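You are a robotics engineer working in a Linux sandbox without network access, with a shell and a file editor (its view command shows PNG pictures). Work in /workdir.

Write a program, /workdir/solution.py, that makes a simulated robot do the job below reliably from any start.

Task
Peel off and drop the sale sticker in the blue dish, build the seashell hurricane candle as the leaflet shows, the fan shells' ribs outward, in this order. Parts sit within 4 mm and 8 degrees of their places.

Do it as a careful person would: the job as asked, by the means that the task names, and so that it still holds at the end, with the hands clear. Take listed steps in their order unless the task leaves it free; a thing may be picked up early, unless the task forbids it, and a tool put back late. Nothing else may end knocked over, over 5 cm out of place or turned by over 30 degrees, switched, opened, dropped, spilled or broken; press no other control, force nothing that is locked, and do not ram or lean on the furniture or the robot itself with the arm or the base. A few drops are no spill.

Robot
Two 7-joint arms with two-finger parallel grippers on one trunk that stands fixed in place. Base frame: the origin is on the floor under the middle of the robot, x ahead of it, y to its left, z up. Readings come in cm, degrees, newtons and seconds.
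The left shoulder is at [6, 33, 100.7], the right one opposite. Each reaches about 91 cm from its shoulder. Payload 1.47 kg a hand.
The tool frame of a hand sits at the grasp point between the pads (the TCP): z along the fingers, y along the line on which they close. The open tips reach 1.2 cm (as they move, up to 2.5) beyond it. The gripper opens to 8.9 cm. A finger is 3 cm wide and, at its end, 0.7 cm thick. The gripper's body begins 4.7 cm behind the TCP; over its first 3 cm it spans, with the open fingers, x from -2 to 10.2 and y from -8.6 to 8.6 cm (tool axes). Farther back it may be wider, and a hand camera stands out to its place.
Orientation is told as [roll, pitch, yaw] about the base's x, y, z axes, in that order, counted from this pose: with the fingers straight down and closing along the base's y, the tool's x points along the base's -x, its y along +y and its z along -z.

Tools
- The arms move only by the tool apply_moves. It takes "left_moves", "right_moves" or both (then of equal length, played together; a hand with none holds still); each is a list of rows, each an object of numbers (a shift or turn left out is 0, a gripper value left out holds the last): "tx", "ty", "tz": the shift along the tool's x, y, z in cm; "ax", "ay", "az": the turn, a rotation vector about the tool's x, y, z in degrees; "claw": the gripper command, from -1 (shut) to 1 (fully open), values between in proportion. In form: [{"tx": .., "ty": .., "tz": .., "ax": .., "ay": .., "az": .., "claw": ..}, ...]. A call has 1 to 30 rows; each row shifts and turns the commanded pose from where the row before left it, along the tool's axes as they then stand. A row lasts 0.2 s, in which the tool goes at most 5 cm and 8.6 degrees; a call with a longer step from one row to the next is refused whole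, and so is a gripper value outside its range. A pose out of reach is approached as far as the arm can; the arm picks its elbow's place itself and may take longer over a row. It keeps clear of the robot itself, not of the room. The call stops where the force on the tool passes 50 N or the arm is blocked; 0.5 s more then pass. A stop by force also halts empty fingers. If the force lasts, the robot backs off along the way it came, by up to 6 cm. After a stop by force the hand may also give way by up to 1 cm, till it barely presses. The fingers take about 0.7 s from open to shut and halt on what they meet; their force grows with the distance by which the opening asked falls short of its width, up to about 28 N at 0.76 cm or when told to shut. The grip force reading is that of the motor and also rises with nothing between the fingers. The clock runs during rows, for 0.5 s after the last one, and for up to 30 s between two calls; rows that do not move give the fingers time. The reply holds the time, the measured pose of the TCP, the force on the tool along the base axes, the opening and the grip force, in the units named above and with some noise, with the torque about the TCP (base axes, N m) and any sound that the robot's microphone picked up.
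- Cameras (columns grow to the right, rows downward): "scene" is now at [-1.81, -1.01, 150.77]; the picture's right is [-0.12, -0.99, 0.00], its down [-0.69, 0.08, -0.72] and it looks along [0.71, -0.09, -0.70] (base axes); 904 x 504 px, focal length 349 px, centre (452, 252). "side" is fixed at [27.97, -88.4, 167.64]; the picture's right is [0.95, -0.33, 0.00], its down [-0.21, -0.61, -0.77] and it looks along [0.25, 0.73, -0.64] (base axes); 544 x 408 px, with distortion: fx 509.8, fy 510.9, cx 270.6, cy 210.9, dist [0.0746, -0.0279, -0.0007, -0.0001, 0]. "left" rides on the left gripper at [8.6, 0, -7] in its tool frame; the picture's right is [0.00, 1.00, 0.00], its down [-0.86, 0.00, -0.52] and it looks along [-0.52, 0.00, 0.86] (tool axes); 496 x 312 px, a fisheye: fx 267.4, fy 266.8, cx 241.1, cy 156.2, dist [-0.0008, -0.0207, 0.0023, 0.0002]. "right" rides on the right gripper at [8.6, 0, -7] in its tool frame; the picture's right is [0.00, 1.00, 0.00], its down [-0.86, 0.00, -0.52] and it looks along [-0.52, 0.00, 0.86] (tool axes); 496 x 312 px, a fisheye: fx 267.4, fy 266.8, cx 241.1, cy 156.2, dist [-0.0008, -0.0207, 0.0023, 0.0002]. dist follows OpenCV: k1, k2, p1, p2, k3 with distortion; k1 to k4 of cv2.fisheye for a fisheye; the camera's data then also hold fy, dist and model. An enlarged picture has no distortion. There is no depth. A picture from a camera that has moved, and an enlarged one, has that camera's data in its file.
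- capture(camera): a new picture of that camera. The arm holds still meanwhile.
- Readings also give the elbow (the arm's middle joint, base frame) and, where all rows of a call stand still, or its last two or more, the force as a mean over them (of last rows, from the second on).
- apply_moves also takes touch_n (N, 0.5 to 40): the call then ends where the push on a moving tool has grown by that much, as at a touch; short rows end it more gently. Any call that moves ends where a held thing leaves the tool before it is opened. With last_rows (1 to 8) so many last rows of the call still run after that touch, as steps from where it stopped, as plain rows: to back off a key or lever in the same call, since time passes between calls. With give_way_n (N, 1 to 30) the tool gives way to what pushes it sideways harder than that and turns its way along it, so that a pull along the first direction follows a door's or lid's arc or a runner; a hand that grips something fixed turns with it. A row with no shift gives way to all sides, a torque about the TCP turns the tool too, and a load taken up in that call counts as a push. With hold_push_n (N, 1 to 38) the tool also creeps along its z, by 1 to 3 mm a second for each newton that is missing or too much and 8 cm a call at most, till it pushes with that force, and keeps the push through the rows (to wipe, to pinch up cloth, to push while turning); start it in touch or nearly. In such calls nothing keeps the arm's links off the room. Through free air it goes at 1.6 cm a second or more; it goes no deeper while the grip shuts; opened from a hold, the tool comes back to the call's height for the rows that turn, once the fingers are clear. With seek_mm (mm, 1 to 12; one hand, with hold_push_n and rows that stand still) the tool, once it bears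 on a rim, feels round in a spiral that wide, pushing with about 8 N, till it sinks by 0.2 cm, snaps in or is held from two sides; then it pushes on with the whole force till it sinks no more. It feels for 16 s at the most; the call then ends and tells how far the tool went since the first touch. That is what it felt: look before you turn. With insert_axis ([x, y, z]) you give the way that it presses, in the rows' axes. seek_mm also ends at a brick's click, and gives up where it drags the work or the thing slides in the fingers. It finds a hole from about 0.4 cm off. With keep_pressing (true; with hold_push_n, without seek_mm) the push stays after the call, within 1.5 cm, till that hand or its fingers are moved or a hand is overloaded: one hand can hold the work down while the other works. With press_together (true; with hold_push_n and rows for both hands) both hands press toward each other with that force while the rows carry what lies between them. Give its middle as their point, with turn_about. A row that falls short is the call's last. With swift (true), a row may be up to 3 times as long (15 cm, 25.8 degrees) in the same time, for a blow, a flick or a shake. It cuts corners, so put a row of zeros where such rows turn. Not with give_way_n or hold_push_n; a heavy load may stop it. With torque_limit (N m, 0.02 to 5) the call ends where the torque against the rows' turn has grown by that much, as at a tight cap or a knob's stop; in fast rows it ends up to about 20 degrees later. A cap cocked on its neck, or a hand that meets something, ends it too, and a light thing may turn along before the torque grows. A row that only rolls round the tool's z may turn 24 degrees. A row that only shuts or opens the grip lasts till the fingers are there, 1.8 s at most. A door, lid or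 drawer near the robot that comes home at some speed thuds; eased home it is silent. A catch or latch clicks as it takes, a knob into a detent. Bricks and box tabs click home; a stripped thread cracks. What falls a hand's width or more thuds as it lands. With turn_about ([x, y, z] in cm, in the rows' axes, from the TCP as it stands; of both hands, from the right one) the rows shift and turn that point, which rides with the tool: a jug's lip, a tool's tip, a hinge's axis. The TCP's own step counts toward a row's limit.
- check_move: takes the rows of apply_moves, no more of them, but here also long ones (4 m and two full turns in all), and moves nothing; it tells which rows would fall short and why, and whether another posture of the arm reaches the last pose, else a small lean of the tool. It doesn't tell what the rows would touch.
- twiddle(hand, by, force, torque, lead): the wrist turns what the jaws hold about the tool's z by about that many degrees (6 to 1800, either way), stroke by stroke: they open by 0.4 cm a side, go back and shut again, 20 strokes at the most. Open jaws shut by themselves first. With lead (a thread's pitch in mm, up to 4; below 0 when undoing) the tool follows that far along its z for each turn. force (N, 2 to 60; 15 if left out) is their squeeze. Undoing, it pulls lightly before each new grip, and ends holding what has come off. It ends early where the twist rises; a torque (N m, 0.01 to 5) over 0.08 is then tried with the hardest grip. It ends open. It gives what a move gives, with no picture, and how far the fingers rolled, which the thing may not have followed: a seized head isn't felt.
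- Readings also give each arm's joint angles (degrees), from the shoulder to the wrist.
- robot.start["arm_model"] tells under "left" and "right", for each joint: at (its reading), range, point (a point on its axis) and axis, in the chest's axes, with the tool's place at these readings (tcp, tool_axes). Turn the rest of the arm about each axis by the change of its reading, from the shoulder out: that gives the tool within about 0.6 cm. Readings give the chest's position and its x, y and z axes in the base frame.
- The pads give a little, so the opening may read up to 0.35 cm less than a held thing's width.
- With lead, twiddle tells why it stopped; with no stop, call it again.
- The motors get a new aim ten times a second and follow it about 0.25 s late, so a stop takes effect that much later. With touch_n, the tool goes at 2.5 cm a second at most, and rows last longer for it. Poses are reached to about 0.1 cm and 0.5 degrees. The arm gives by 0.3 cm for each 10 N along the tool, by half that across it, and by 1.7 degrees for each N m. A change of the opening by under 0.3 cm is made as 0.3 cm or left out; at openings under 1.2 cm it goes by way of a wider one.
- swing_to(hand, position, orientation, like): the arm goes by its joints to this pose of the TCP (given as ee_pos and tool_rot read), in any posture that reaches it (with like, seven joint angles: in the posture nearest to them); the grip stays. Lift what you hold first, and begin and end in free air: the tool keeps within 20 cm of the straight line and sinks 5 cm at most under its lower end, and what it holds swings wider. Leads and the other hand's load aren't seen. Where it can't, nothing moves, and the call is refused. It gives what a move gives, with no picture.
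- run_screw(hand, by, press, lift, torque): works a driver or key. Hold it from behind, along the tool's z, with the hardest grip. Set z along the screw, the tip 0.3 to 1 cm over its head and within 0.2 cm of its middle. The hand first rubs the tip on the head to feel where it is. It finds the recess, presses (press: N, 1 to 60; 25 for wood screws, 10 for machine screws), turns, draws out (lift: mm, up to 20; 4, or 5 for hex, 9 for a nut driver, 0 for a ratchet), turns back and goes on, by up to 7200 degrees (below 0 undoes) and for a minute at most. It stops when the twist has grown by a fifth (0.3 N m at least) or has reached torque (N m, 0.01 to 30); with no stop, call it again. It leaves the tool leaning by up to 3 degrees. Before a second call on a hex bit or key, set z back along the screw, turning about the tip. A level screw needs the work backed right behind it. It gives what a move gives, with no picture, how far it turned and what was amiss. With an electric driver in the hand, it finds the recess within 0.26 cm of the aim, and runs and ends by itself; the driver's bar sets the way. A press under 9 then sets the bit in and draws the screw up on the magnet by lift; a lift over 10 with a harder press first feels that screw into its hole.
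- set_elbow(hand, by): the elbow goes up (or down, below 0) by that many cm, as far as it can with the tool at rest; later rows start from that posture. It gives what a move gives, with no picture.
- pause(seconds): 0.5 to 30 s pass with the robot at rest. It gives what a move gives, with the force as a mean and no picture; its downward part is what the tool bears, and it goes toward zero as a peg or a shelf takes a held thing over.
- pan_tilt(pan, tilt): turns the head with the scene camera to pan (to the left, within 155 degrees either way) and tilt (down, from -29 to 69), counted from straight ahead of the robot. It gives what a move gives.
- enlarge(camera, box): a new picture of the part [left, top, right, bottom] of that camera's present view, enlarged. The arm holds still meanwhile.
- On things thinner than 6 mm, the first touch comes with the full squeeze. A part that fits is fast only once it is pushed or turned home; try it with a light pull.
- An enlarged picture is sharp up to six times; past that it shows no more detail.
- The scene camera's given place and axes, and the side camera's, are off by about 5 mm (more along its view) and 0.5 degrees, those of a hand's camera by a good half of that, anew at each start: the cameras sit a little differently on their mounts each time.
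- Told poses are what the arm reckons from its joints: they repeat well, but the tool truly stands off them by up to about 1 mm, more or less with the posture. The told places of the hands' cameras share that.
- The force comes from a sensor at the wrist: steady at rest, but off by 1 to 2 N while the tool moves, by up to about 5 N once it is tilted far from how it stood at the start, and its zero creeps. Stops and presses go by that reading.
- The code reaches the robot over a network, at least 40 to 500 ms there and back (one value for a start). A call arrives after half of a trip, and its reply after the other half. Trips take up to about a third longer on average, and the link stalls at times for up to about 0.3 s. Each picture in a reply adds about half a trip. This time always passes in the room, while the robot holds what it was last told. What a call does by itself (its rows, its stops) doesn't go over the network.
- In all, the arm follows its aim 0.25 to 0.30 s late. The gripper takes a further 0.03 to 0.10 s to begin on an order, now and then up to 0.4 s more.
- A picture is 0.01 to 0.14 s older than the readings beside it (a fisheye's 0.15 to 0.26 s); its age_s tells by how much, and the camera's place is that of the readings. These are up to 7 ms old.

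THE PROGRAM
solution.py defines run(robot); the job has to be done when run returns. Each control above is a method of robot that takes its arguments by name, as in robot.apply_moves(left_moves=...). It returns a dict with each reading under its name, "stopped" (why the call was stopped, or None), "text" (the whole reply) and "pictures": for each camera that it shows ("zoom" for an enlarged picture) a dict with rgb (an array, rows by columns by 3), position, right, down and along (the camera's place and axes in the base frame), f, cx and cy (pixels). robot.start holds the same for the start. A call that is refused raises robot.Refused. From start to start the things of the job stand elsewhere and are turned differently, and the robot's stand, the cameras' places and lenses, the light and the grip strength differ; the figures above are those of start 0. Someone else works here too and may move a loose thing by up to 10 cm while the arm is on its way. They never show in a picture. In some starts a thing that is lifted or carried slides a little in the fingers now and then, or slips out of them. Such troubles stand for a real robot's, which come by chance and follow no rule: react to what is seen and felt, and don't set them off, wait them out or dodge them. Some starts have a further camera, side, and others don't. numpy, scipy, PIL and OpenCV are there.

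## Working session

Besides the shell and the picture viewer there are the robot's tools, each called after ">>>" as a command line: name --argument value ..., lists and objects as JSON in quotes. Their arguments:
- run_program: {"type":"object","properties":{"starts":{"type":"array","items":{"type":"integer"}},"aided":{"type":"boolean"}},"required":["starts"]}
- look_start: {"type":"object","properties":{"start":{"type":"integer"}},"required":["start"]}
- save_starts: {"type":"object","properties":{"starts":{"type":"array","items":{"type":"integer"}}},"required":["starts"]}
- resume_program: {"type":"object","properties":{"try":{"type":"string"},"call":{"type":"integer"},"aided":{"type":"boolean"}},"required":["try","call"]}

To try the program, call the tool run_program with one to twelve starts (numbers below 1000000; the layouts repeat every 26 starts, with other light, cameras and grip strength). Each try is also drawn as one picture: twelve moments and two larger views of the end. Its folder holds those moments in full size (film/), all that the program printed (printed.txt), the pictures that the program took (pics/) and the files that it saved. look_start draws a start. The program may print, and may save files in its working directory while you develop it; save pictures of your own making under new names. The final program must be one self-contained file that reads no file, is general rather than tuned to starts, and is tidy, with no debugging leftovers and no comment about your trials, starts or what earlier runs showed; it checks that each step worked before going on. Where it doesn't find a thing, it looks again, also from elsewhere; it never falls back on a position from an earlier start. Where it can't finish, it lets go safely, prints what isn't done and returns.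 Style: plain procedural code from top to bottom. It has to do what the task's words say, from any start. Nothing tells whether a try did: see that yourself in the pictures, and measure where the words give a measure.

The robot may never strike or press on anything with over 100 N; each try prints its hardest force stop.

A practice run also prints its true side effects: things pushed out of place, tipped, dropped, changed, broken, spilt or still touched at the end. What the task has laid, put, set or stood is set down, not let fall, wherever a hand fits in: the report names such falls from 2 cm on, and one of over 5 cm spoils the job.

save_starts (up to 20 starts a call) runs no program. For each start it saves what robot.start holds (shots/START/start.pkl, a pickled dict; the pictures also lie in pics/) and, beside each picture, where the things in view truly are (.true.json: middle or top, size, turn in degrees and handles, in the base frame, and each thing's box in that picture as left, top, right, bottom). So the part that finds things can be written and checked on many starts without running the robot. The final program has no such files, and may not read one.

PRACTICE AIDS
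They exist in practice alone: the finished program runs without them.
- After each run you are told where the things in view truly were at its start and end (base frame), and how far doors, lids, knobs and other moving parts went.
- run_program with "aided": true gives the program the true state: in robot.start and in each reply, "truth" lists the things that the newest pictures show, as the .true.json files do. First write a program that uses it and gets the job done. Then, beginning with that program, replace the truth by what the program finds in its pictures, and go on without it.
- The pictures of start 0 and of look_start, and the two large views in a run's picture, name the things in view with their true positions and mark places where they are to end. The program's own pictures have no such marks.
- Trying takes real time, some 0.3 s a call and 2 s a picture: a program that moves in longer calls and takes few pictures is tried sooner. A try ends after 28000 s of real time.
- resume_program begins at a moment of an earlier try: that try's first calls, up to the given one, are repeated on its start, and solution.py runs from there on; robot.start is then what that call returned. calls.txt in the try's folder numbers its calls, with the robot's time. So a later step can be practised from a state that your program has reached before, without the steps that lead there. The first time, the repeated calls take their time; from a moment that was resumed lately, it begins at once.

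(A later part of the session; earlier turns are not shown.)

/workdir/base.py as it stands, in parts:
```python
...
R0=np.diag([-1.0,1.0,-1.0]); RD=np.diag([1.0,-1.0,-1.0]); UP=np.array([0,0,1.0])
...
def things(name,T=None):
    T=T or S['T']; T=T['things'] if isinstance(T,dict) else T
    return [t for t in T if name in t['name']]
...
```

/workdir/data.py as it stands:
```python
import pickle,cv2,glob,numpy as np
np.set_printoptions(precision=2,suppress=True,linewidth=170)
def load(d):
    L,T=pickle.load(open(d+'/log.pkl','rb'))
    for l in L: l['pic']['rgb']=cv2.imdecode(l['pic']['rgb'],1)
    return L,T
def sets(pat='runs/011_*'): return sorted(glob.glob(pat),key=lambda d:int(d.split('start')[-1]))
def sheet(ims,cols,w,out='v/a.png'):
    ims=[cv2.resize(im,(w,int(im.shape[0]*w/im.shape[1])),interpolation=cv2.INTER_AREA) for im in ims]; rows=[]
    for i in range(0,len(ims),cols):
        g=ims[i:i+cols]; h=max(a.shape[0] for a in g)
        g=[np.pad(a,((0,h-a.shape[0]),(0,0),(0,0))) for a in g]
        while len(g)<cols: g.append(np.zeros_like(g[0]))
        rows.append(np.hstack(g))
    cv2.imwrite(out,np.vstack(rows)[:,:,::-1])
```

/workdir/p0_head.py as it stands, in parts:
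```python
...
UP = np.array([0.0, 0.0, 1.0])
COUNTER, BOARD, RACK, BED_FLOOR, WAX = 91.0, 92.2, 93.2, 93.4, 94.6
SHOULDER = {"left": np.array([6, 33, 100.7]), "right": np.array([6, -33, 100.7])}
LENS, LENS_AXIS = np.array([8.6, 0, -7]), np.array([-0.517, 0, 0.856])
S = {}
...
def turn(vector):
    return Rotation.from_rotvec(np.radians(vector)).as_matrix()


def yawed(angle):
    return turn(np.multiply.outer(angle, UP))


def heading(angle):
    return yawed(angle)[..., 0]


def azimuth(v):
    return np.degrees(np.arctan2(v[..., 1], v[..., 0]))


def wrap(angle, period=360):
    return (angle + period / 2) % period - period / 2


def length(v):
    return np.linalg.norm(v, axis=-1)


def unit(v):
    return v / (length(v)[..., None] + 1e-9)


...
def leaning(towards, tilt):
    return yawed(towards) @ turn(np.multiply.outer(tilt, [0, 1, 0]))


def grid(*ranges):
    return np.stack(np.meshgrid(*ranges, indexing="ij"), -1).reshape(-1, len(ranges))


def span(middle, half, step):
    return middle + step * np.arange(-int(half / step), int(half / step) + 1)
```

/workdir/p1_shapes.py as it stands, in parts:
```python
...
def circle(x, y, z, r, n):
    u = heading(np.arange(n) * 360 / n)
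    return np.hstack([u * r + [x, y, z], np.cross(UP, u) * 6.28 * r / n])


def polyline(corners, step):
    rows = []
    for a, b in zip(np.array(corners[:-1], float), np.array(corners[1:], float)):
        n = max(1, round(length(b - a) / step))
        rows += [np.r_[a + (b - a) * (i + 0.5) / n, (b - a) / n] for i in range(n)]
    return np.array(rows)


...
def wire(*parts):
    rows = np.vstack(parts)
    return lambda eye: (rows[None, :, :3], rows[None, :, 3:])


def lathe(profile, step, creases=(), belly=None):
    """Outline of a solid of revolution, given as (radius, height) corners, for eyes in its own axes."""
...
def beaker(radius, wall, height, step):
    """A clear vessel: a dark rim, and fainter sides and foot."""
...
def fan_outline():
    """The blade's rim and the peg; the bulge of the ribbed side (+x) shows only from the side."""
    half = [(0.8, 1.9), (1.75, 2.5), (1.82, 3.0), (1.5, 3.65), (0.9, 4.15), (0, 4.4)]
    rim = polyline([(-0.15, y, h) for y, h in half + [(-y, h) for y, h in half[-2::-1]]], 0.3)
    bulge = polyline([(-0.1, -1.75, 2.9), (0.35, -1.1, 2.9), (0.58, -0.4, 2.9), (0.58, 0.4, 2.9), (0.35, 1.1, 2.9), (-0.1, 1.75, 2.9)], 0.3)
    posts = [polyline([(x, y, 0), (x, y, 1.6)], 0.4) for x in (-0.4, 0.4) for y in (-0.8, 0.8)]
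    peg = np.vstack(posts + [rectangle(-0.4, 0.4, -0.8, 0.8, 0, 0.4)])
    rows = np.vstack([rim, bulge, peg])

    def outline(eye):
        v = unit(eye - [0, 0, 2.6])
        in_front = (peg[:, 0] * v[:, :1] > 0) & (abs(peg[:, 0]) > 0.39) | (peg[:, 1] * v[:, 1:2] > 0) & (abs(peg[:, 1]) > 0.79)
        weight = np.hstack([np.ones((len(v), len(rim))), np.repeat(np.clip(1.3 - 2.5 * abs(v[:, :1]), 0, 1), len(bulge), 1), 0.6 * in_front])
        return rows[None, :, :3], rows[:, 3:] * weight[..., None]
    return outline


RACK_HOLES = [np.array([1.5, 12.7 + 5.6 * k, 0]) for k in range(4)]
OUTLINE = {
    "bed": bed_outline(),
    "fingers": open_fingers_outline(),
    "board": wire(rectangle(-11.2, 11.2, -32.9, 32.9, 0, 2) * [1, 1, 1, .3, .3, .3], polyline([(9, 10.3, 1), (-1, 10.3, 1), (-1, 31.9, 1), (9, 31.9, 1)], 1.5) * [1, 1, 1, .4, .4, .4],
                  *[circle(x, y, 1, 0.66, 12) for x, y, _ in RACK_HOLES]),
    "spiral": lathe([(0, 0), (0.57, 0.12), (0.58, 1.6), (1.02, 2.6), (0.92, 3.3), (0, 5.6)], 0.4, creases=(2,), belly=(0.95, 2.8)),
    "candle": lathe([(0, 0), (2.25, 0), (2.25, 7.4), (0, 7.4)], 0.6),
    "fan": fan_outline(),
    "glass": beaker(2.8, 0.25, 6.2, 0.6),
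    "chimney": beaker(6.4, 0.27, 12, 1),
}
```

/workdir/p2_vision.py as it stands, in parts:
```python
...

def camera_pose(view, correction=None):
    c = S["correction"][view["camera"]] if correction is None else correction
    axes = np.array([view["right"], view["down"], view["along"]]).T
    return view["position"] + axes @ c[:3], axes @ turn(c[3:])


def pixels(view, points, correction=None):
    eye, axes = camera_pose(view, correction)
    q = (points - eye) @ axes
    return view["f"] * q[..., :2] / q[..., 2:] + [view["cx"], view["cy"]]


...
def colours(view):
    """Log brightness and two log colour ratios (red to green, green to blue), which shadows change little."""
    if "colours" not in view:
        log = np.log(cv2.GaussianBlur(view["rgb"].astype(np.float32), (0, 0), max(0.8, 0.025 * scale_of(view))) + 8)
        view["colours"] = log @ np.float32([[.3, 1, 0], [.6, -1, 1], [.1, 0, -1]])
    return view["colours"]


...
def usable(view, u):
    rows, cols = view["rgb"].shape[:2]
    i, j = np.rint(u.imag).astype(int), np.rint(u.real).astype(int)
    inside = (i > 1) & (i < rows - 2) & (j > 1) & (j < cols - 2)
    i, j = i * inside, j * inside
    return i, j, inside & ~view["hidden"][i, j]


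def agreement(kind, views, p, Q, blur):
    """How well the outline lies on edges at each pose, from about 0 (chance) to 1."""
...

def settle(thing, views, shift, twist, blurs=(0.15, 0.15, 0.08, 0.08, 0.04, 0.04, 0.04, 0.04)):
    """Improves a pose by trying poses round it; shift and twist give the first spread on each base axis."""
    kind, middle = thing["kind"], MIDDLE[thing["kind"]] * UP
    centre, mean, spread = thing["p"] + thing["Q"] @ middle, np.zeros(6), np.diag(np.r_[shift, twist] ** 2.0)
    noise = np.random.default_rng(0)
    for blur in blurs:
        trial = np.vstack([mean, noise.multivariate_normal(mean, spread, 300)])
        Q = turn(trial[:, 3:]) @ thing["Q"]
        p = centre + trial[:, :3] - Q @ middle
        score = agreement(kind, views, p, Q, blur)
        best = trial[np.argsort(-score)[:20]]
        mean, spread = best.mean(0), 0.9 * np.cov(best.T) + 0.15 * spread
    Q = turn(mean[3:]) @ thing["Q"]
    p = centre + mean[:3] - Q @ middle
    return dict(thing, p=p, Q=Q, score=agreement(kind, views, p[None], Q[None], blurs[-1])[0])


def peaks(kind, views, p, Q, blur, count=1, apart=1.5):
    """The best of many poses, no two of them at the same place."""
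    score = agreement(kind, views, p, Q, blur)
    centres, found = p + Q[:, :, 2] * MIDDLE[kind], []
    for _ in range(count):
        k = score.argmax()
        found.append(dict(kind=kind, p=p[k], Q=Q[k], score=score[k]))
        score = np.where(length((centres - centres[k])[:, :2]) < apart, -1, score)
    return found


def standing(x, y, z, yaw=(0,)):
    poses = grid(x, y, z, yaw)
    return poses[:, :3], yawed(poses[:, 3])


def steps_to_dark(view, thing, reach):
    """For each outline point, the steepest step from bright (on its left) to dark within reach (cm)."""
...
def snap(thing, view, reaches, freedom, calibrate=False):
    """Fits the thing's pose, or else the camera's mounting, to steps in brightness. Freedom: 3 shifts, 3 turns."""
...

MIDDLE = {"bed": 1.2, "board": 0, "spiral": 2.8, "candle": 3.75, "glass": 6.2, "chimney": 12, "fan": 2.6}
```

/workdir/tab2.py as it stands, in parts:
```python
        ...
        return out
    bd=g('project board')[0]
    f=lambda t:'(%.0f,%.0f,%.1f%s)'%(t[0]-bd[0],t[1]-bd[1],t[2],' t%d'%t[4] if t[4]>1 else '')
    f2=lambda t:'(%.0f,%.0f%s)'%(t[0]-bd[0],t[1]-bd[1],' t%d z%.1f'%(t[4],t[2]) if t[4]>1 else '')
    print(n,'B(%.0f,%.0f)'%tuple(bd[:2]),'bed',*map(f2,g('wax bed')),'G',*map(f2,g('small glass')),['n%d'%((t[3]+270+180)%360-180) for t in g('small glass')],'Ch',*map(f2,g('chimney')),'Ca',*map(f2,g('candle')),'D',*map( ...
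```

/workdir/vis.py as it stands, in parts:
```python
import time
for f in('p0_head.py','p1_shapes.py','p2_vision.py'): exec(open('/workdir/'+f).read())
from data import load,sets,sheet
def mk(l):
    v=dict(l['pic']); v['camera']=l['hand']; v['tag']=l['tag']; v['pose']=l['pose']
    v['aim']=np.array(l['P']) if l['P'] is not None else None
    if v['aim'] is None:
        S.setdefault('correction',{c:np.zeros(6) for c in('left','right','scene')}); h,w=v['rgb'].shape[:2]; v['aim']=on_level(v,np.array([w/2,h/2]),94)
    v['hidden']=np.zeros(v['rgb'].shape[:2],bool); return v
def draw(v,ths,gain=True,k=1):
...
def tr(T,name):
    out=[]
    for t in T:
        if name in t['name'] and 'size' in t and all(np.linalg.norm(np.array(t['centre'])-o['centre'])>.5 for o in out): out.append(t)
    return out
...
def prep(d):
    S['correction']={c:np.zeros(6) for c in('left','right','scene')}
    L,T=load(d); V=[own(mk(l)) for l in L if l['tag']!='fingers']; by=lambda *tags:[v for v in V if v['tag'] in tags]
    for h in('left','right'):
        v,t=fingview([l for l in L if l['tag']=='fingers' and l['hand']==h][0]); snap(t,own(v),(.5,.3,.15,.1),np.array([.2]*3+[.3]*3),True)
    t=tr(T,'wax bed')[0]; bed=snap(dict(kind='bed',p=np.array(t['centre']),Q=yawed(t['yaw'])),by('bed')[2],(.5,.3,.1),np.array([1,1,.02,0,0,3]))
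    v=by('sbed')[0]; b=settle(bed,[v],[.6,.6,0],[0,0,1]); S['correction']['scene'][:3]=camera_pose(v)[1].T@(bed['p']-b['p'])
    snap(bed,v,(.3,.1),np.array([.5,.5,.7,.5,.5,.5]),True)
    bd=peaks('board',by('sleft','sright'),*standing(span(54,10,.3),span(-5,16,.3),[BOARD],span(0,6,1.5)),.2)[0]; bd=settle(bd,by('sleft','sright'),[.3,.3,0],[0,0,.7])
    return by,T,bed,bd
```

View /workdir/v/a.png

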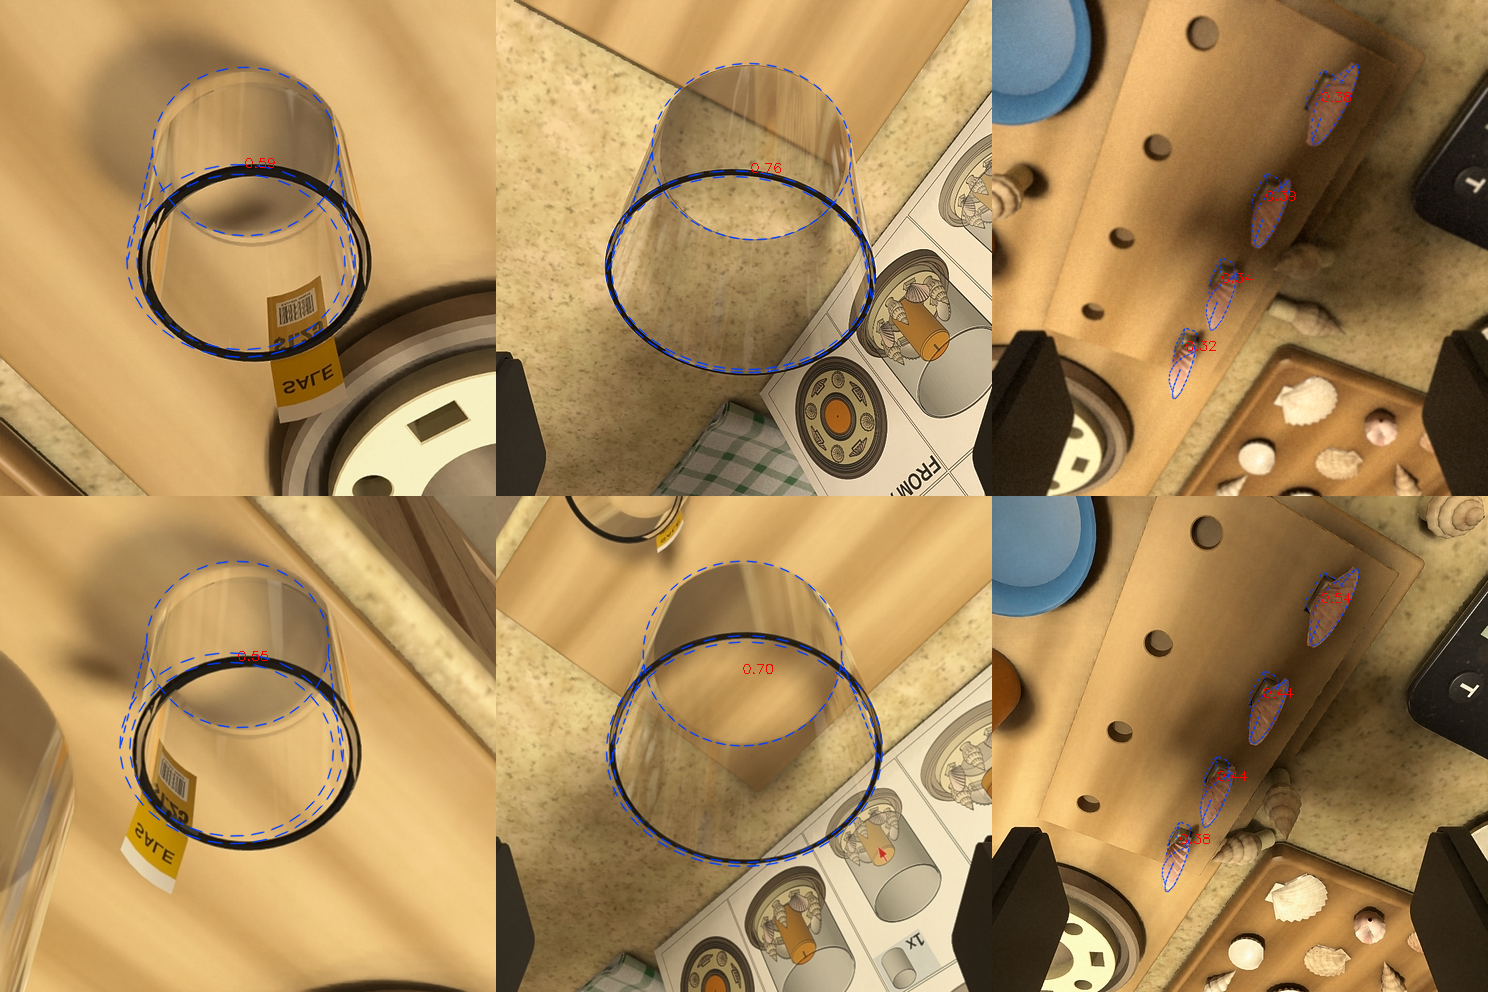

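```bash
cd /workdir && cat > t9.py <<'EOF'
from vis import *
data=[]
for d in sets():
    by,T,bed,bd=prep(d); C={k:v.copy() for k,v in S['correction'].items()}
    data.append((C,by,T,bed,bd))
def fanmodel(x):
    half=[(0.8,x[0]),(x[1],x[2]),(x[3],x[4]),(x[5],x[6]),(x[7],x[8]),(0,x[9])]
    rim=polyline([(x[10]+x[11]*(h-3),y,h) for y,h in half+[(-y,h) for y,h in half[-2::-1]]],0.2)
    return wire(rim)
def fansc(x):
    OUTLINE['f']=fanmodel(x); s=0;n=0
    for C,by,T,bed,bd in data:
        S['correction']=C; F=tr(T,'fan shell')
        s+=agreement('f',by('fans','region'),np.array([t['centre'] for t in F])-[0,0,2.2],yawed(np.array([t['yaw']+270 for t in F])),.04).mean(); n+=1
    return s/n
x=np.array([1.9,1.75,2.5,1.82,3.0,1.5,3.65,.9,4.15,4.4,-.15,0]); sd=np.ones(12)*.15; rng=np.random.default_rng(0)
print(fansc(x))
for it in range(8):
    X=x+rng.normal(size=(80,12))*sd; sc=np.array([fansc(a) for a in X]); b=X[np.argsort(-sc)[:12]]; x=b.mean(0); sd=.7*b.std(0)+.3*sd
print(x,fansc(x),sd)
for kind,name,h,r0,tag in(('glass','small glass',6.2,2.8,'glass'),):
    for hh in(6.1,6.2):
      for r in np.arange(2.45,2.91,.05):
        OUTLINE['f']=wire(circle(0,0,hh,r,60)); s=[]
        for C,by,T,bed,bd in data:
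            S['correction']=C; t=tr(T,name)[0]
            s.append(agreement('f',by(tag),np.array([t['centre']])-[0,0,h/2],yawed(np.array([0])),.02)[0])
        print('%.2f:%.2f'%(r,np.mean(s)),end=' ')
      print()
ims=[]
OUTLINE['f']=fanmodel(x)
for C,by,T,bed,bd in data[1:5]:
    S['correction']=C
    for v in by('fans','region'):
        t=sorted(tr(T,'fan shell'),key=lambda t:t['centre'][1])[1]; th=dict(kind='f',p=np.array(t['centre'])-[0,0,2.2],Q=yawed(t['yaw']+270))
        k=6 if v['tag']=='region' else 4; c=(pixels(v,np.array(t['centre']))*k).astype(int)
        ims.append(draw(v,[th],k=k)[c[1]-190:c[1]+190,c[0]-190:c[0]+190])
sheet(ims,6,260)
EOF
python t9.py
```

```text
0.4064629296673837
[ 1.96  1.75  2.59  1.89  2.95  1.68  3.63  0.95  4.19  4.33 -0.11 -0.21] 0.6681867646050454 [0.07 0.04 0.04 0.02 0.03 0.03 0.05 0.04 0.03 0.04 0.02 0.01]
2.45:0.66 2.50:0.78 2.55:0.82 2.60:0.83 2.65:0.84 2.70:0.86 2.75:0.86 2.80:0.81 2.85:0.68 2.90:0.51 
2.45:0.72 2.50:0.83 2.55:0.87 2.60:0.87 2.65:0.86 2.70:0.87 2.75:0.88 2.80:0.82 2.85:0.67 2.90:0.47 
```

View /workdir/v/a.png

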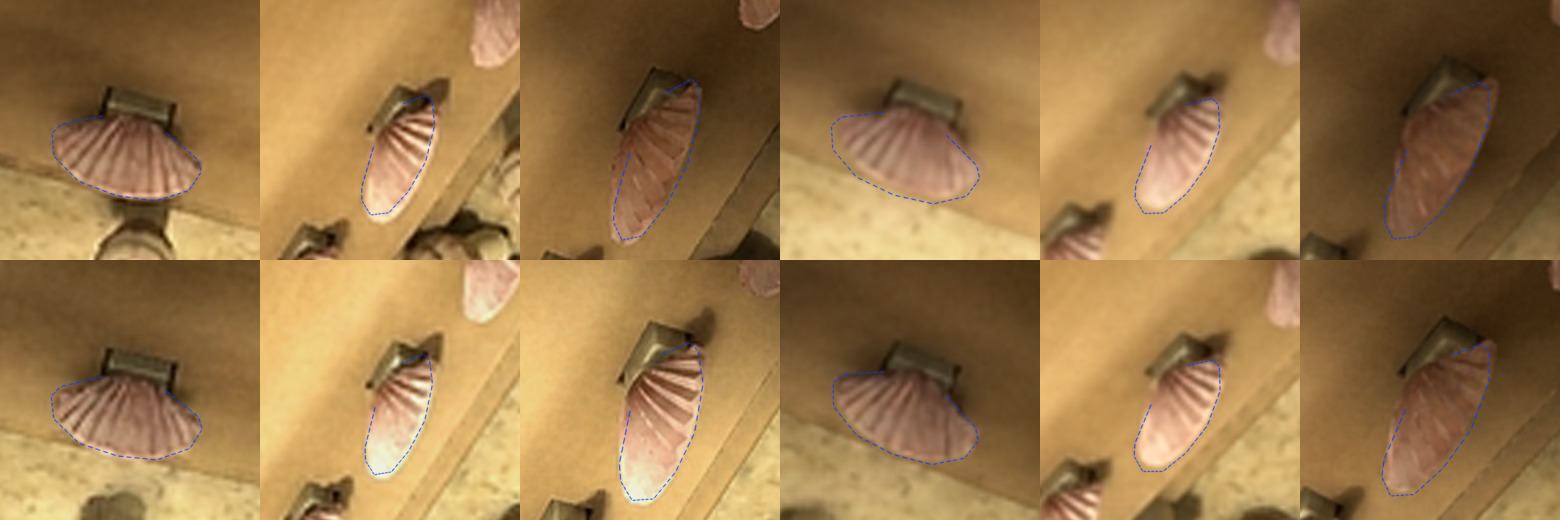

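```bash
cd /workdir && python - <<'EOF'
s=open('p1_shapes.py').read()
s=s.replace('''    half = [(0.8, 1.9), (1.75, 2.5), (1.82, 3.0), (1.5, 3.65), (0.9, 4.15), (0, 4.4)]
    rim = polyline([(-0.15, y, h) for y, h in half + [(-y, h) for y, h in half[-2::-1]]], 0.3)
    bulge = polyline([(-0.1, -1.75, 2.9), (0.35, -1.1, 2.9), (0.58, -0.4, 2.9), (0.58, 0.4, 2.9), (0.35, 1.1, 2.9), (-0.1, 1.75, 2.9)], 0.3)
''','''    half = [(0.8, 1.96), (1.75, 2.6), (1.89, 2.95), (1.68, 3.63), (0.95, 4.19), (0, 4.35)]
    rim = polyline([(0.52 - 0.21 * h, y, h) for y, h in half + [(-y, h) for y, h in half[-2::-1]]], 0.3)
    bulge = polyline([(0.55 - 0.2 * y * y, y, 2.8) for y in np.linspace(-1.75, 1.75, 7)], 0.3)
''').replace("beaker(2.8, 0.25, 6.2, 0.6)","beaker(2.77, 0.23, 6.2, 0.6)").replace("beaker(6.4, 0.27, 12, 1)","beaker(6.36, 0.22, 12, 1)")
s=s.replace('''lathe([(0, 0), (2.25, 0), (2.25, 7.4), (0, 7.4)], 0.6),''','''lathe([(0, 0), (2.25, 0), (2.25, 7.45), (0.12, 7.45), (0.12, 8.2), (0, 8.2)], 0.5, creases=(2,)),''')
open('p1_shapes.py','w').write(s)
s=open('p2_vision.py').read()
a=s.index('def settle'); b=s.index('def peaks')
s=s[:a]+'''def settle(thing, views, shift, twist, blurs=FINE, axes=np.eye(3)):
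    """Improves a pose by trying poses round it; shift and twist give the spread to expect along the axes."""
    kind, middle = thing["kind"], MIDDLE[thing["kind"]] * UP
    centre, freedom = centre_of(thing), np.r_[shift, twist]
    mean, spread, noise = np.zeros(6), np.eye(6), np.random.default_rng(0)

    def poses(trial):
        Q = turn((trial * freedom)[..., 3:] @ axes.T) @ thing["Q"]
        return centre + (trial * freedom)[..., :3] @ axes.T - Q @ middle, Q

    for blur in blurs:
        trial = np.vstack([mean, noise.multivariate_normal(mean, spread, 300)])
        score = agreement(kind, views, *poses(trial), blur) - 0.003 * (trial ** 2).sum(1)
        best = trial[np.argsort(-score)[:20]]
        mean, spread = best.mean(0), 0.9 * np.cov(best.T) + 0.15 * spread
    p, Q = poses(mean)
    return dict(thing, p=p, Q=Q, score=agreement(kind, views, p[None], Q[None], blurs[-1])[0])


'''+s[b:]
s=s.replace('''

MIDDLE = {"bed": 1.2, "board": 0, "spiral": 2.8, "candle": 3.75, "glass": 6.2, "chimney": 12, "fan": 2.6}
''','\n').rstrip()+'\n'
s=s.replace('''def camera_pose''','''FINE = (0.15, 0.15, 0.08, 0.08, 0.04, 0.04, 0.04, 0.04)
BROAD = (0.4, 0.3, 0.25, 0.2) + FINE


def camera_pose''',1)
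s=s.replace('''def standing(x, y, z, yaw=(0,)):
    poses = grid(x, y, z, yaw)
    return poses[:, :3], yawed(poses[:, 3])


''','''def upright(x, y, z, yaw=(0,)):
    poses = grid(x, y, z, yaw)
    return poses[:, :3], yawed(poses[:, 3])


''')
open('p2_vision.py','w').write(s)
s=open('p0_head.py').read()
s+='''

def centre_of(thing):
    return thing["p"] + thing["Q"][:, 2] * MIDDLE[thing["kind"]]


def carried(thing, p, Q):
    """A thing that is given in the axes Q at p, in the base frame."""
    return dict(thing, p=p + Q @ thing["p"], Q=Q @ thing["Q"])


def relative(thing, p, Q):
    return dict(thing, p=(thing["p"] - p) @ Q, Q=Q.T @ thing["Q"])
'''
s=s.replace('S = {}\n','MIDDLE = {"bed": 1.2, "board": 0, "dish": 1, "fan": 2.6, "spiral": 2.8, "glass": 4, "candle": 3.75, "chimney": 8}\nS = {}\n')
open('p0_head.py','w').write(s)
s=open('vis.py').read().replace('*standing(','*upright(').replace("for f in('p0_head.py','p1_shapes.py','p2_vision.py')","for f in sorted(__import__('glob').glob('/workdir/p[0-9]_*.py'))").replace("open('/workdir/'+f)","open(f)").replace("v['hidden']=np.zeros","v['solids']=[]; v['hidden']=np.zeros")
open('vis.py','w').write(s)
EOF
cat > p3_world.py <<'EOF'

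# ---------------------------------------------------------------- what stands where, and the room round it
# A body is a stack of discs (x, y, height, radius) in the thing's own axes.

BODY = {kind: np.array(discs, float) for kind, discs in {
    "bed": [(0, 0, 1.2, 7.5)],
    "dish": [(0, 0, 0, 3), (0, 0, 2, 4.3)],
    "fan": [(0, y, h, 0.5) for y, h in ((-0.4, 0), (0.4, 0), (-1.4, 2.5), (1.4, 2.5), (-1.4, 3.7), (-0.7, 4.3), (0, 4.4), (0.7, 4.3), (1.4, 3.7))],
    "spiral": [(0, 0, h, r) for h, r in ((0, 0.6), (1.4, 0.65), (2.5, 1.05), (3.3, 1), (4.4, 0.7), (5.6, 0.3))],
    "glass": [(0, 0, h, 2.8) for h in (0, 3.1, 6.2)],
    "candle": [(0, 0, h, 2.25) for h in (0, 2.5, 5, 7.5)] + [(0, 0, 8.3, 0.2)],
    "chimney": [(0, 0, h, 6.4) for h in (0, 6, 12)],
}.items()}
SEATS = ([dict(kind="fan", p=heading(a) * 4.6, Q=yawed(a), sunk=1.2) for a in (0, 90, 180, 270)]
         + [dict(kind="spiral", p=heading(a) * 4.6, Q=yawed(a), sunk=1.2) for a in (45, 135, 225, 315)]
         + [dict(kind=kind, p=UP * z, Q=np.eye(3), sunk=sunk) for kind, z, sunk in (("glass", 0, 1.2), ("candle", 0.6, 5.6), ("chimney", 0, 1.2))])
RACK_SEATS = ([dict(kind="fan", p=hole + [5.95, 0, 0], Q=yawed(180), sunk=1) for hole in RACK_HOLES]
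              + [dict(kind="spiral", p=hole, Q=np.eye(3), sunk=1) for hole in RACK_HOLES])
PITCHER = np.array([(1, 49, 105.6, 5.6), (-3.5, 44, 104.5, 2.2), (0, 48, 93, 9.2)])


def on_board(x, y, z):
    """Base frame points from places along the board's axes, at the level z."""
    x, y, z = np.broadcast_arrays(x, y, z)
    return np.stack([x, y, z - BOARD], -1) @ S["board"]["Q"].T + S["board"]["p"]


def level(points, margin=0):
    """Height of the counter, the board or the rack under the points."""
    x, y, _ = np.moveaxis((points - S["board"]["p"]) @ S["board"]["Q"], -1, 0)
    board = (abs(x) < 11.3 + margin) & (abs(y) < 33 + margin)
    rack = (abs(x - 4.45) < 5.45 + margin) & (abs(y - 21.1) < 10.8 + margin)
    return np.where(rack, RACK, np.where(board, BOARD, COUNTER))


def safe_level(points):
    """Like level, but high behind and beside the work, where the leaflet, the tray and the kitchen's things stand."""
    x, y, _ = np.moveaxis((points - S["board"]["p"]) @ S["board"]["Q"], -1, 0)
    tall = (x > 13 + 0.25 * (points[..., 2] - COUNTER)) & (y < -12) | (x > 27) | (x > -20) & (abs(y) > 55)
    low = (x > 12) & (y < 10) | (x > 15) & (y > 25.5)
    return np.where(tall, 115, np.where(low, COUNTER + 2.2, level(points, 0.2)))


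def seat(number):
    return carried(dict(SEATS[number], seat=number), S["bed"]["p"], S["bed"]["Q"])


def others(thing=None):
    """Everything that stands on the counter or in the bed, except the thing."""
    number = thing and thing.get("seat")
    name = thing and thing.get("name")
    return [t for t in S["loose"] if t["name"] != name] + [seat(k) for k in S["seated"] if k != number]


def surface_of(thing):
    discs = BODY[thing["kind"]]
    points = discs[:, None, :3] + discs[:, None, 3:] * heading(np.arange(0, 360, 30))
    return points.reshape(-1, 3) @ thing["Q"].T + thing["p"]


def columns(things):
    """The things as upright columns (x, y, top, radius)."""
    rows = [np.c_[on_board(*PITCHER[:, :3].T), PITCHER[:, 3]]]
    for t in things:
        discs = BODY[t["kind"]]
        rows.append(np.c_[discs[:, :3] @ t["Q"].T + t["p"] + np.outer(discs[:, 3], UP) * length(t["Q"][2, :2]), discs[:, 3]])
    return np.vstack(rows)


def clearance(points, things):
    """The least distance of each batch of points from the things."""
    least = np.full(points.shape[:-2], 9.0)
    low, high = points.reshape(-1, 3).min(0), points.reshape(-1, 3).max(0)
    for x, y, top, radius in columns(things):
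        if top > low[2] - 3 and low[0] - 3 - radius < x < high[0] + 3 + radius and low[1] - 3 - radius < y < high[1] + 3 + radius:
            beside, above = np.hypot(points[..., 0] - x, points[..., 1] - y) - radius, points[..., 2] - top
            least = np.minimum(least, (np.maximum(beside, above) + 0.3 * np.clip(np.minimum(beside, above), 0, None)).min(-1))
    return least


def tip_length(width):
    return 2.5 - 5.75 * (1 - np.sqrt(1 - ((width / 2 - 0.8) / 5.75) ** 2))


def gripper_boxes(width):
    """The gripper as boxes (low corner, high corner) in the tool's axes; the fingers come first."""
    a, e = width / 2, tip_length(width)
    finger = [((-1.55, a, e - 1), (1.6, a + 0.7, e)), ((-1.55, a, e - 4.2), (1.6, a + 1.4, e - 1)),
              ((-1.6, a + 1, e - 5), (1.6, a + 2.8, e - 3)), ((-1.6, a + 1, -7), (1.6, min(8.6, a + 4.9), e - 4.5))]
    body = [((-2.2, -5.2, -7.7), (2.2, 5.2, -4.7)), ((-4.5, -5.2, -25), (4.5, 5.2, -7.7)), ((3, -2.3, -11), (10.4, 2.3, -4.7))]
    return np.vstack([finger, np.multiply(finger, [1, -1, 1]), body])


def gripper_points(width):
    clouds = []
    for (low, high), step in zip(gripper_boxes(width), [0.8, 1.1, 1.7, 2] * 2 + [2.6, 4.6, 2.5]):
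        cloud = grid(*[np.linspace(a, b, 1 + int(np.ceil(abs(b - a) / step))) for a, b in zip(low, high)])
        clouds.append(cloud[(np.isclose(cloud, low) | np.isclose(cloud, high)).sum(1) >= 1 + (cloud[:, 2] < high[2] - 0.01)])
    return np.vstack(clouds)


def placed(points, p, R):
    return points @ np.swapaxes(R, -1, -2) + p[..., None, :]
EOF
cat > p4_move.py <<'EOF'

# ---------------------------------------------------------------- moving the arms

PARKED = {"left": (np.array([24, 44, 118.0]), 100), "right": (np.array([24, -44, 118.0]), -100)}


def tool_axes(camera_side, lean=0):
    """Fingers down and the camera toward camera_side; a lean above 0 lowers the camera."""
    return leaning(camera_side, lean) * [1, -1, -1]


def pose(hand):
    turned = Rotation.from_euler("xyz", S["reading"][hand + "_tool_rot"], degrees=True).as_matrix()
    return np.array(S["reading"][hand + "_ee_pos"], float), turned * [-1, 1, -1]


def opening(hand):
    return max(0.0, S["reading"][hand + "_opening"])


def held(hand):
    return S["held"][hand] and carried(S["held"][hand], *pose(hand))


def stretch(hand, p, R):
    """The wrist's distance from the shoulder (64.8 at most) and the last joint's turn from the middle of its range."""
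    d = np.einsum("...i,...ij->...j", p - SHOULDER[hand], R) - [0, 0, 24.68]
    return np.hypot(d[..., 2], length(d[..., :2]) - 7.6), abs(azimuth(d))


def within_reach(hand, p, R):
    """The orientation, leaned outward as far as the arm needs to reach p."""
    leaned = turn(np.outer(np.arange(0, 41, 1), unit(np.cross(p - SHOULDER[hand], UP)))) @ R
    return leaned[np.argmax(stretch(hand, p, leaned)[0] < 64.1)]


def between(hand, start, end, step):
    """Poses a row apart, from start to end, that keep the last joint off its stop."""
    ends = []
    for p, R in (start, end):
        axis = np.cross(R[:, 2], UP)
        tilt = unit(axis) * np.degrees(np.arctan2(length(axis), -R[2, 2]))
        ahead = azimuth(p - 24.68 * R[:, 2] - SHOULDER[hand])
        ends.append(np.r_[p, tilt, ahead + wrap(azimuth((turn(tilt).T @ R)[:, 0]) - ahead)])
    change = ends[1] - ends[0]
    if length(change[:2]) < 6 and abs(wrap(change[6])) < 20:
        change[6] = wrap(change[6])
    count = int(max(length(change[:3]) / step, (length(change[3:6]) + abs(change[6])) / 8.3)) + 1
    return [(x[:3], turn(x[3:6]) @ tool_axes(x[6])) for x in ends[0] + np.outer(np.arange(1, count + 1) / count, change)]


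def send(hand, rows, **options):
    S["reading"] = S["robot"].apply_moves(**{hand + "_moves": rows}, **options)
    return S["reading"]["stopped"]


def claw(width):
    return float(np.clip(width / 8.89 * 2 - 1, -1, 1))


def set_jaws(hand, width):
    send(hand, [{"claw": claw(width)}])


def wait():
    S["reading"] = S["robot"].pause(seconds=0.5)


def move(hand, goals, step=4.5, width=None, **options):
    """Goes through the poses; returns why it stopped early, or None."""
    rows, (p, R) = [], pose(hand)
    for goal in goals:
        for next_p, next_R in between(hand, (p, R), goal, step):
            change = np.r_[(next_p - p) @ R, np.degrees(Rotation.from_matrix(R.T @ next_R).as_rotvec())]
            rows.append(dict(zip(("tx", "ty", "tz", "ax", "ay", "az"), map(float, change))))
            p, R = next_p, next_R
    if width is not None:
        rows[0]["claw"] = claw(width)
    for first in range(0, len(rows), 30):
        if send(hand, rows[first:first + 30], **options):
            return S["reading"]["stopped"]
    if length(pose(hand)[0] - p) > 0.7 or np.trace(pose(hand)[1].T @ R) < 2.995:
        return "the arm fell short"


def check(condition, trouble):
    if not condition:
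        raise RuntimeError(trouble)


def go(hand, goals, **options):
    stopped = move(hand, goals, **options)
    check(not stopped, f"the {hand} hand stopped on its way: {stopped}")


def rise(hand, by, step=4.5):
    p, R = pose(hand)
    return move(hand, [(p + by * UP, within_reach(hand, p + by * UP, R))], step)


def travel(hand, p, R, width=None):
    """Goes up, across at the lowest height that clears everything, and down to the pose."""
    (p0, R0), load = pose(hand), S["held"][hand]
    points = np.vstack([gripper_points(opening(hand)), gripper_points(width or opening(hand))] + ([surface_of(load)] if load else []))
    for z in max(p0[2], p[2]) + np.arange(0, 30):
        above = [np.r_[p0[:2], z], np.r_[p[:2], z]]
        across = [(above[0], R0)] + between(hand, (above[0], R0), (above[1], R), 4.4)
        across = [(a, within_reach(hand, a, B)) for a, B in across]
        cloud = placed(points, *map(np.array, zip(*across)))
        if S["unsure"]:
            if cloud[..., 2].min() > 107:
                break
        elif cloud[..., 2].min() > 99 and clearance(cloud, others(load)).min() > 1.2 and (cloud[..., 2] > safe_level(cloud)).all():
            break
    up, down = [[(a, within_reach(hand, a, B)) for a, B in between(hand, *leg, 4.4)[:-1]] for leg in (((p0, R0), (above[0], R0)), ((above[1], R), (p, R)))]
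    if width is not None and z > p0[2] + 0.5:
        go(hand, up + across[:1])
        up, across = [], across[1:]
    go(hand, up + across + down + [(p, R)], width=width)


def park(hand):
    p, side = PARKED[hand]
    if length(pose(hand)[0] - p) > 2:
        travel(hand, p, tool_axes(side))


def other_hand(hand):
    return "left" if hand == "right" else "right"
EOF
cat > p5_find.py <<'EOF'

# ---------------------------------------------------------------- looking

def enlarged(camera, aim, half):
    """A sharp picture that reaches about half (cm) to each side of aim, or None if the camera doesn't see it."""
    lens = dict(S["lenses"][camera])
    if camera != "scene":
        p, R = pose(camera)
        mount = dict(position=p + R @ LENS, right=R[:, 1], down=R @ np.cross(LENS_AXIS, [0, 1, 0]), along=R @ LENS_AXIS)
        lens.update(mount)
    q = np.array([lens["right"], lens["down"], lens["along"]]) @ (aim - lens["position"])
    off_axis = np.arctan2(length(q[:2]), q[2])
    middle = lens["f"] * unit(q[:2]) * (np.tan(off_axis) if camera == "scene" else off_axis) + [lens["cx"], lens["cy"]]
    size = np.array(lens["rgb"].shape[1::-1])
    reach = lens["f"] * half / length(q) * np.array([size[0] / size[1] if camera == "scene" else 1, 1])
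    box = np.r_[np.clip(middle - reach, 0, size), np.clip(middle + reach, 0, size)]
    if q[2] < 0 or (box[2:] - box[:2] < reach).any():
        return None
    view = dict(S["robot"].enlarge(camera=camera, box=[int(v) for v in box])["pictures"]["zoom"])
    return as_view(view if camera == "scene" else dict(view, **mount), camera, aim)


def as_view(picture, camera, aim):
    solids = [placed(grid(*zip(low, high)), *pose(hand)) for hand in SHOULDER
              for low, high in gripper_boxes(opening(hand))[:6 if hand == camera else None]]
    return hide([dict(picture, camera=camera, aim=aim, solids=solids)], [])[0]


def hide(views, things):
    """Marks what the grippers and the opaque things cover in the views."""
    for view in views:
        mask, (eye, axes) = np.zeros(view["rgb"].shape[:2], np.uint8), camera_pose(view)
        for points in view["solids"] + [surface_of(t) for t in things if t["kind"] not in ("glass", "chimney")]:
            if ((points - eye) @ axes[:, 2]).min() > 1:
                cv2.fillConvexPoly(mask, cv2.convexHull(pixels(view, points).astype(np.int32)), 1)
        view["hidden"] = cv2.dilate(mask, np.ones((5, 5), np.uint8)) > 0
    return views


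def unobstructed(views, thing):
    """The views, with what stands in front of the thing marked as hidden."""
    for view in views:
        distance = length((centre_of(thing) - view["position"])[:2])
        hide([view], [t for t in others(thing) if length((centre_of(t) - view["position"])[:2]) < distance])
    return views


def look(cameras, aim, half):
    wait()
    views = [enlarged(camera, aim, half) for camera in cameras]
    return [view for view in views if view]


def look_from(hand, aim, side, distance, half):
    """Takes a hand's camera to about that distance from aim, on that side as seen from its shoulder."""
    ahead, lowest = azimuth(aim - SHOULDER[hand]), 107.5 if S["unsure"] else 100
    lean, swing, extra = grid(np.arange(0, 41, 8), np.arange(-45, 46, 15), np.arange(0, 17, 2)).T
    R = turn(np.outer(lean, heading(ahead - 90))) @ tool_axes(ahead + side + swing)
    p = aim - R @ LENS - R @ LENS_AXIS * (distance + extra)[:, None]
    reach, roll = stretch(hand, p, R)
    cloud = placed(gripper_points(8.89), p, R)
    free = (cloud[..., 2].min(1) > lowest) & (S["unsure"] or (clearance(cloud, others()) > 1.5) & (cloud[..., 2] > safe_level(cloud)).all(1))
    cost = np.where(free & (reach < 63.5) & (roll < 150), lean + 0.7 * abs(swing) + 2 * extra, np.inf)
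    if np.isinf(cost.min()):
        return []
    park(other_hand(hand))
    travel(hand, p[cost.argmin()], R[cost.argmin()], 8.89)
    views = look([hand], aim, half)
    if S["calibrated"][hand] < 0.9:
        calibrate(hand)
    return views


def calibrate(hand):
    """Finds how a hand's camera sits on its mount from the open fingers' edges, and keeps the best fit so far."""
    (p, R), before = pose(hand), S["correction"][hand]
    view = enlarged(hand, p + 0.5 * R[:, 2], 7)
    view["hidden"][:] = False
    S["correction"][hand] = np.zeros(6)
    score = snap(dict(kind="fingers", p=p, Q=R), view, (0.5, 0.3, 0.15, 0.1), np.array([0.2] * 3 + [0.3] * 3), True)["score"]
    if score > S["calibrated"][hand]:
        S["calibrated"][hand] = score
    else:
        S["correction"][hand] = before


def colour_at(view, points):
    """The colour ratios at points, and which of the points show in the view."""
    u = pixels(view, points)
    i, j, shown = usable(view, u[..., 0] + 1j * u[..., 1])
    return colours(view)[i, j, 1:], shown


def blue(ratios):
    return ratios[..., 0] < -0.12


def yellow(ratios):
    return (ratios[..., 1] > 1.3) & (ratios[..., 0] < 0.42 * ratios[..., 1])


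def share(views, points, colour):
    """For each batch of points, the part of them that shows in this colour."""
    samples = [colour_at(view, points) for view in views]
    return sum((colour(ratios) & shown).sum(-1) for ratios, shown in samples) / (sum(shown.sum(-1) for _, shown in samples) + 1)
EOF
cat > t9.py <<'EOF'
from vis import *
ims=[]
for d in sets():
    by,T,bed,bd=prep(d); S.update(board=bd,bed=bed,loose=[],seated=[])
    out=[]
    for v in by('sleft','region','sright','glass','chimney','candle'):
        row=v['tag'][:3]
        for nm,n2,off in(('di','blue dish',[0,0,-.5]),('ca','candle',[0,0,1]),('fa','fan shell',[0,0,1.2]),('sp','spiral',[0,0,0]),('st','sticker',[0,0,0.2]),('bd','project board',[-2,-10,0]),('wax','wax bed',[3.3,0,1.2])):
            R=[]
            for t in tr(T,n2):
                r,s=colour_at(v,np.array(t['centre'])+off+grid(*[span(0,.3,.1)]*3))
                if s.all(): R.append(r)
            if R: row+=' %s(%.2f %.2f)'%(nm,*np.median(np.vstack(R),0))
        out.append(row)
    print(d[-2:],' | '.join(out[:2]+out[3:5]))
    t=tr(T,'small glass')[0]; g=np.array(t['centre'])-[0,0,3.1]; a=np.arange(0,360,2.)
    pa,h=grid(span(0,16,2),span(5.6,2.1,.15)).T
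    pts=g+heading(a[:,None]+pa)*2.85+h[:,None]*UP
    for views in(by('glass')[:1],by('glass')[1:],by('sright'),by('glass','sright')):
        s=share(views,pts,yellow); print('   %.2f err %.0f'%(s.max(),wrap(a[s.argmax()]-t['yaw']-270)),end='')
    print()
    if len(ims)<8:
      for v in by('sleft','region'):
        c=colours(v); x=c[...,1]-.45*c[...,2]; x=x-np.median(x); ims.append(cv2.resize(np.dstack([(128+x*600).clip(0,255)]*3).astype('uint8'),(496,400)))
sheet(ims,3,496)
EOF
python t9.py
```

```text
t8 sle di(-0.39 -0.19) ca(0.36 1.16) fa(0.27 0.21) sp(0.19 0.33) | sri st(0.23 0.49) bd(0.20 0.44) | gla st(0.24 0.49) | chiTraceback (most recent call last):
  File "/workdir/t9.py", line 18, in <module>
    pts=g+heading(a[:,None]+pa)*2.85+h[:,None]*UP
          ~~~~~~~^^^^^^^^^^^^^^
  File "<string>", line 31, in heading
  File "<string>", line 27, in yawed
  File "<string>", line 23, in turn
  File "scipy/spatial/transform/_rotation.pyx", line 1280, in scipy.spatial.transform._rotation.Rotation.from_rotvec
ValueError: Expected `rot_vec` to have shape (3,) or (N, 3), got (180, 493, 3)
```

```bash
cd /workdir && python - <<'EOF'
s=open('p0_head.py').read()
s=s.replace('''    return yawed(angle)[..., 0]
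''','''    return np.stack([np.cos(np.radians(angle)), np.sin(np.radians(angle)), np.zeros(np.shape(angle))], -1)
''')
open('p0_head.py','w').write(s)
EOF
python t9.py
```

```text
t8 sle di(-0.39 -0.19) ca(0.36 1.16) fa(0.27 0.21) sp(0.19 0.33) | sri st(0.23 0.49) bd(0.20 0.44) | gla st(0.24 0.49) | chi
   0.35 err -1   0.06 err 3   0.05 err 1   0.14 err -1
t9 sle di(-0.38 -0.19) ca(0.29 1.16) fa(0.27 0.21) sp(0.16 0.32) | sri st(0.28 0.63) bd(0.17 0.44) | gla st(0.22 0.48) | chi st(0.28 1.20)
   0.34 err -3   0.33 err 3   0.32 err -3   0.32 err -3
11 sle di(-0.40 -0.19) fa(0.28 0.21) sp(0.17 0.33) | sri ca(0.53 2.19) st(0.32 1.63) bd(0.20 0.44) | gla st(0.30 1.72) | chi ca(0.32 1.34)
   0.18 err -2   0.48 err 0   0.55 err 0   0.40 err 0
12 sle di(-0.39 -0.22) ca(0.38 1.14) fa(0.26 0.18) sp(0.17 0.30) | sri st(0.38 1.16) | gla st(0.30 0.55) | chi
   0.33 err 0   0.05 err 6   0.34 err 2   0.23 err 0
13 sle di(-0.42 -0.21) ca(0.37 1.36) fa(0.24 0.21) sp(0.15 0.32) | sri st(0.20 0.46) bd(0.18 0.44) | gla st(0.35 1.10) bd(0.21 0.45) | chi
   0.46 err 0   0.29 err 2   0.05 err -6   0.26 err 0
16 sle di(-0.44 -0.20) ca(0.50 2.10) fa(0.24 0.20) sp(0.13 0.30) | sri st(0.19 0.47) bd(0.18 0.44) | gla st(0.24 0.52) | chi
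   0.37 err 2   0.01 err 0   0.05 err 2   0.14 err 2
```

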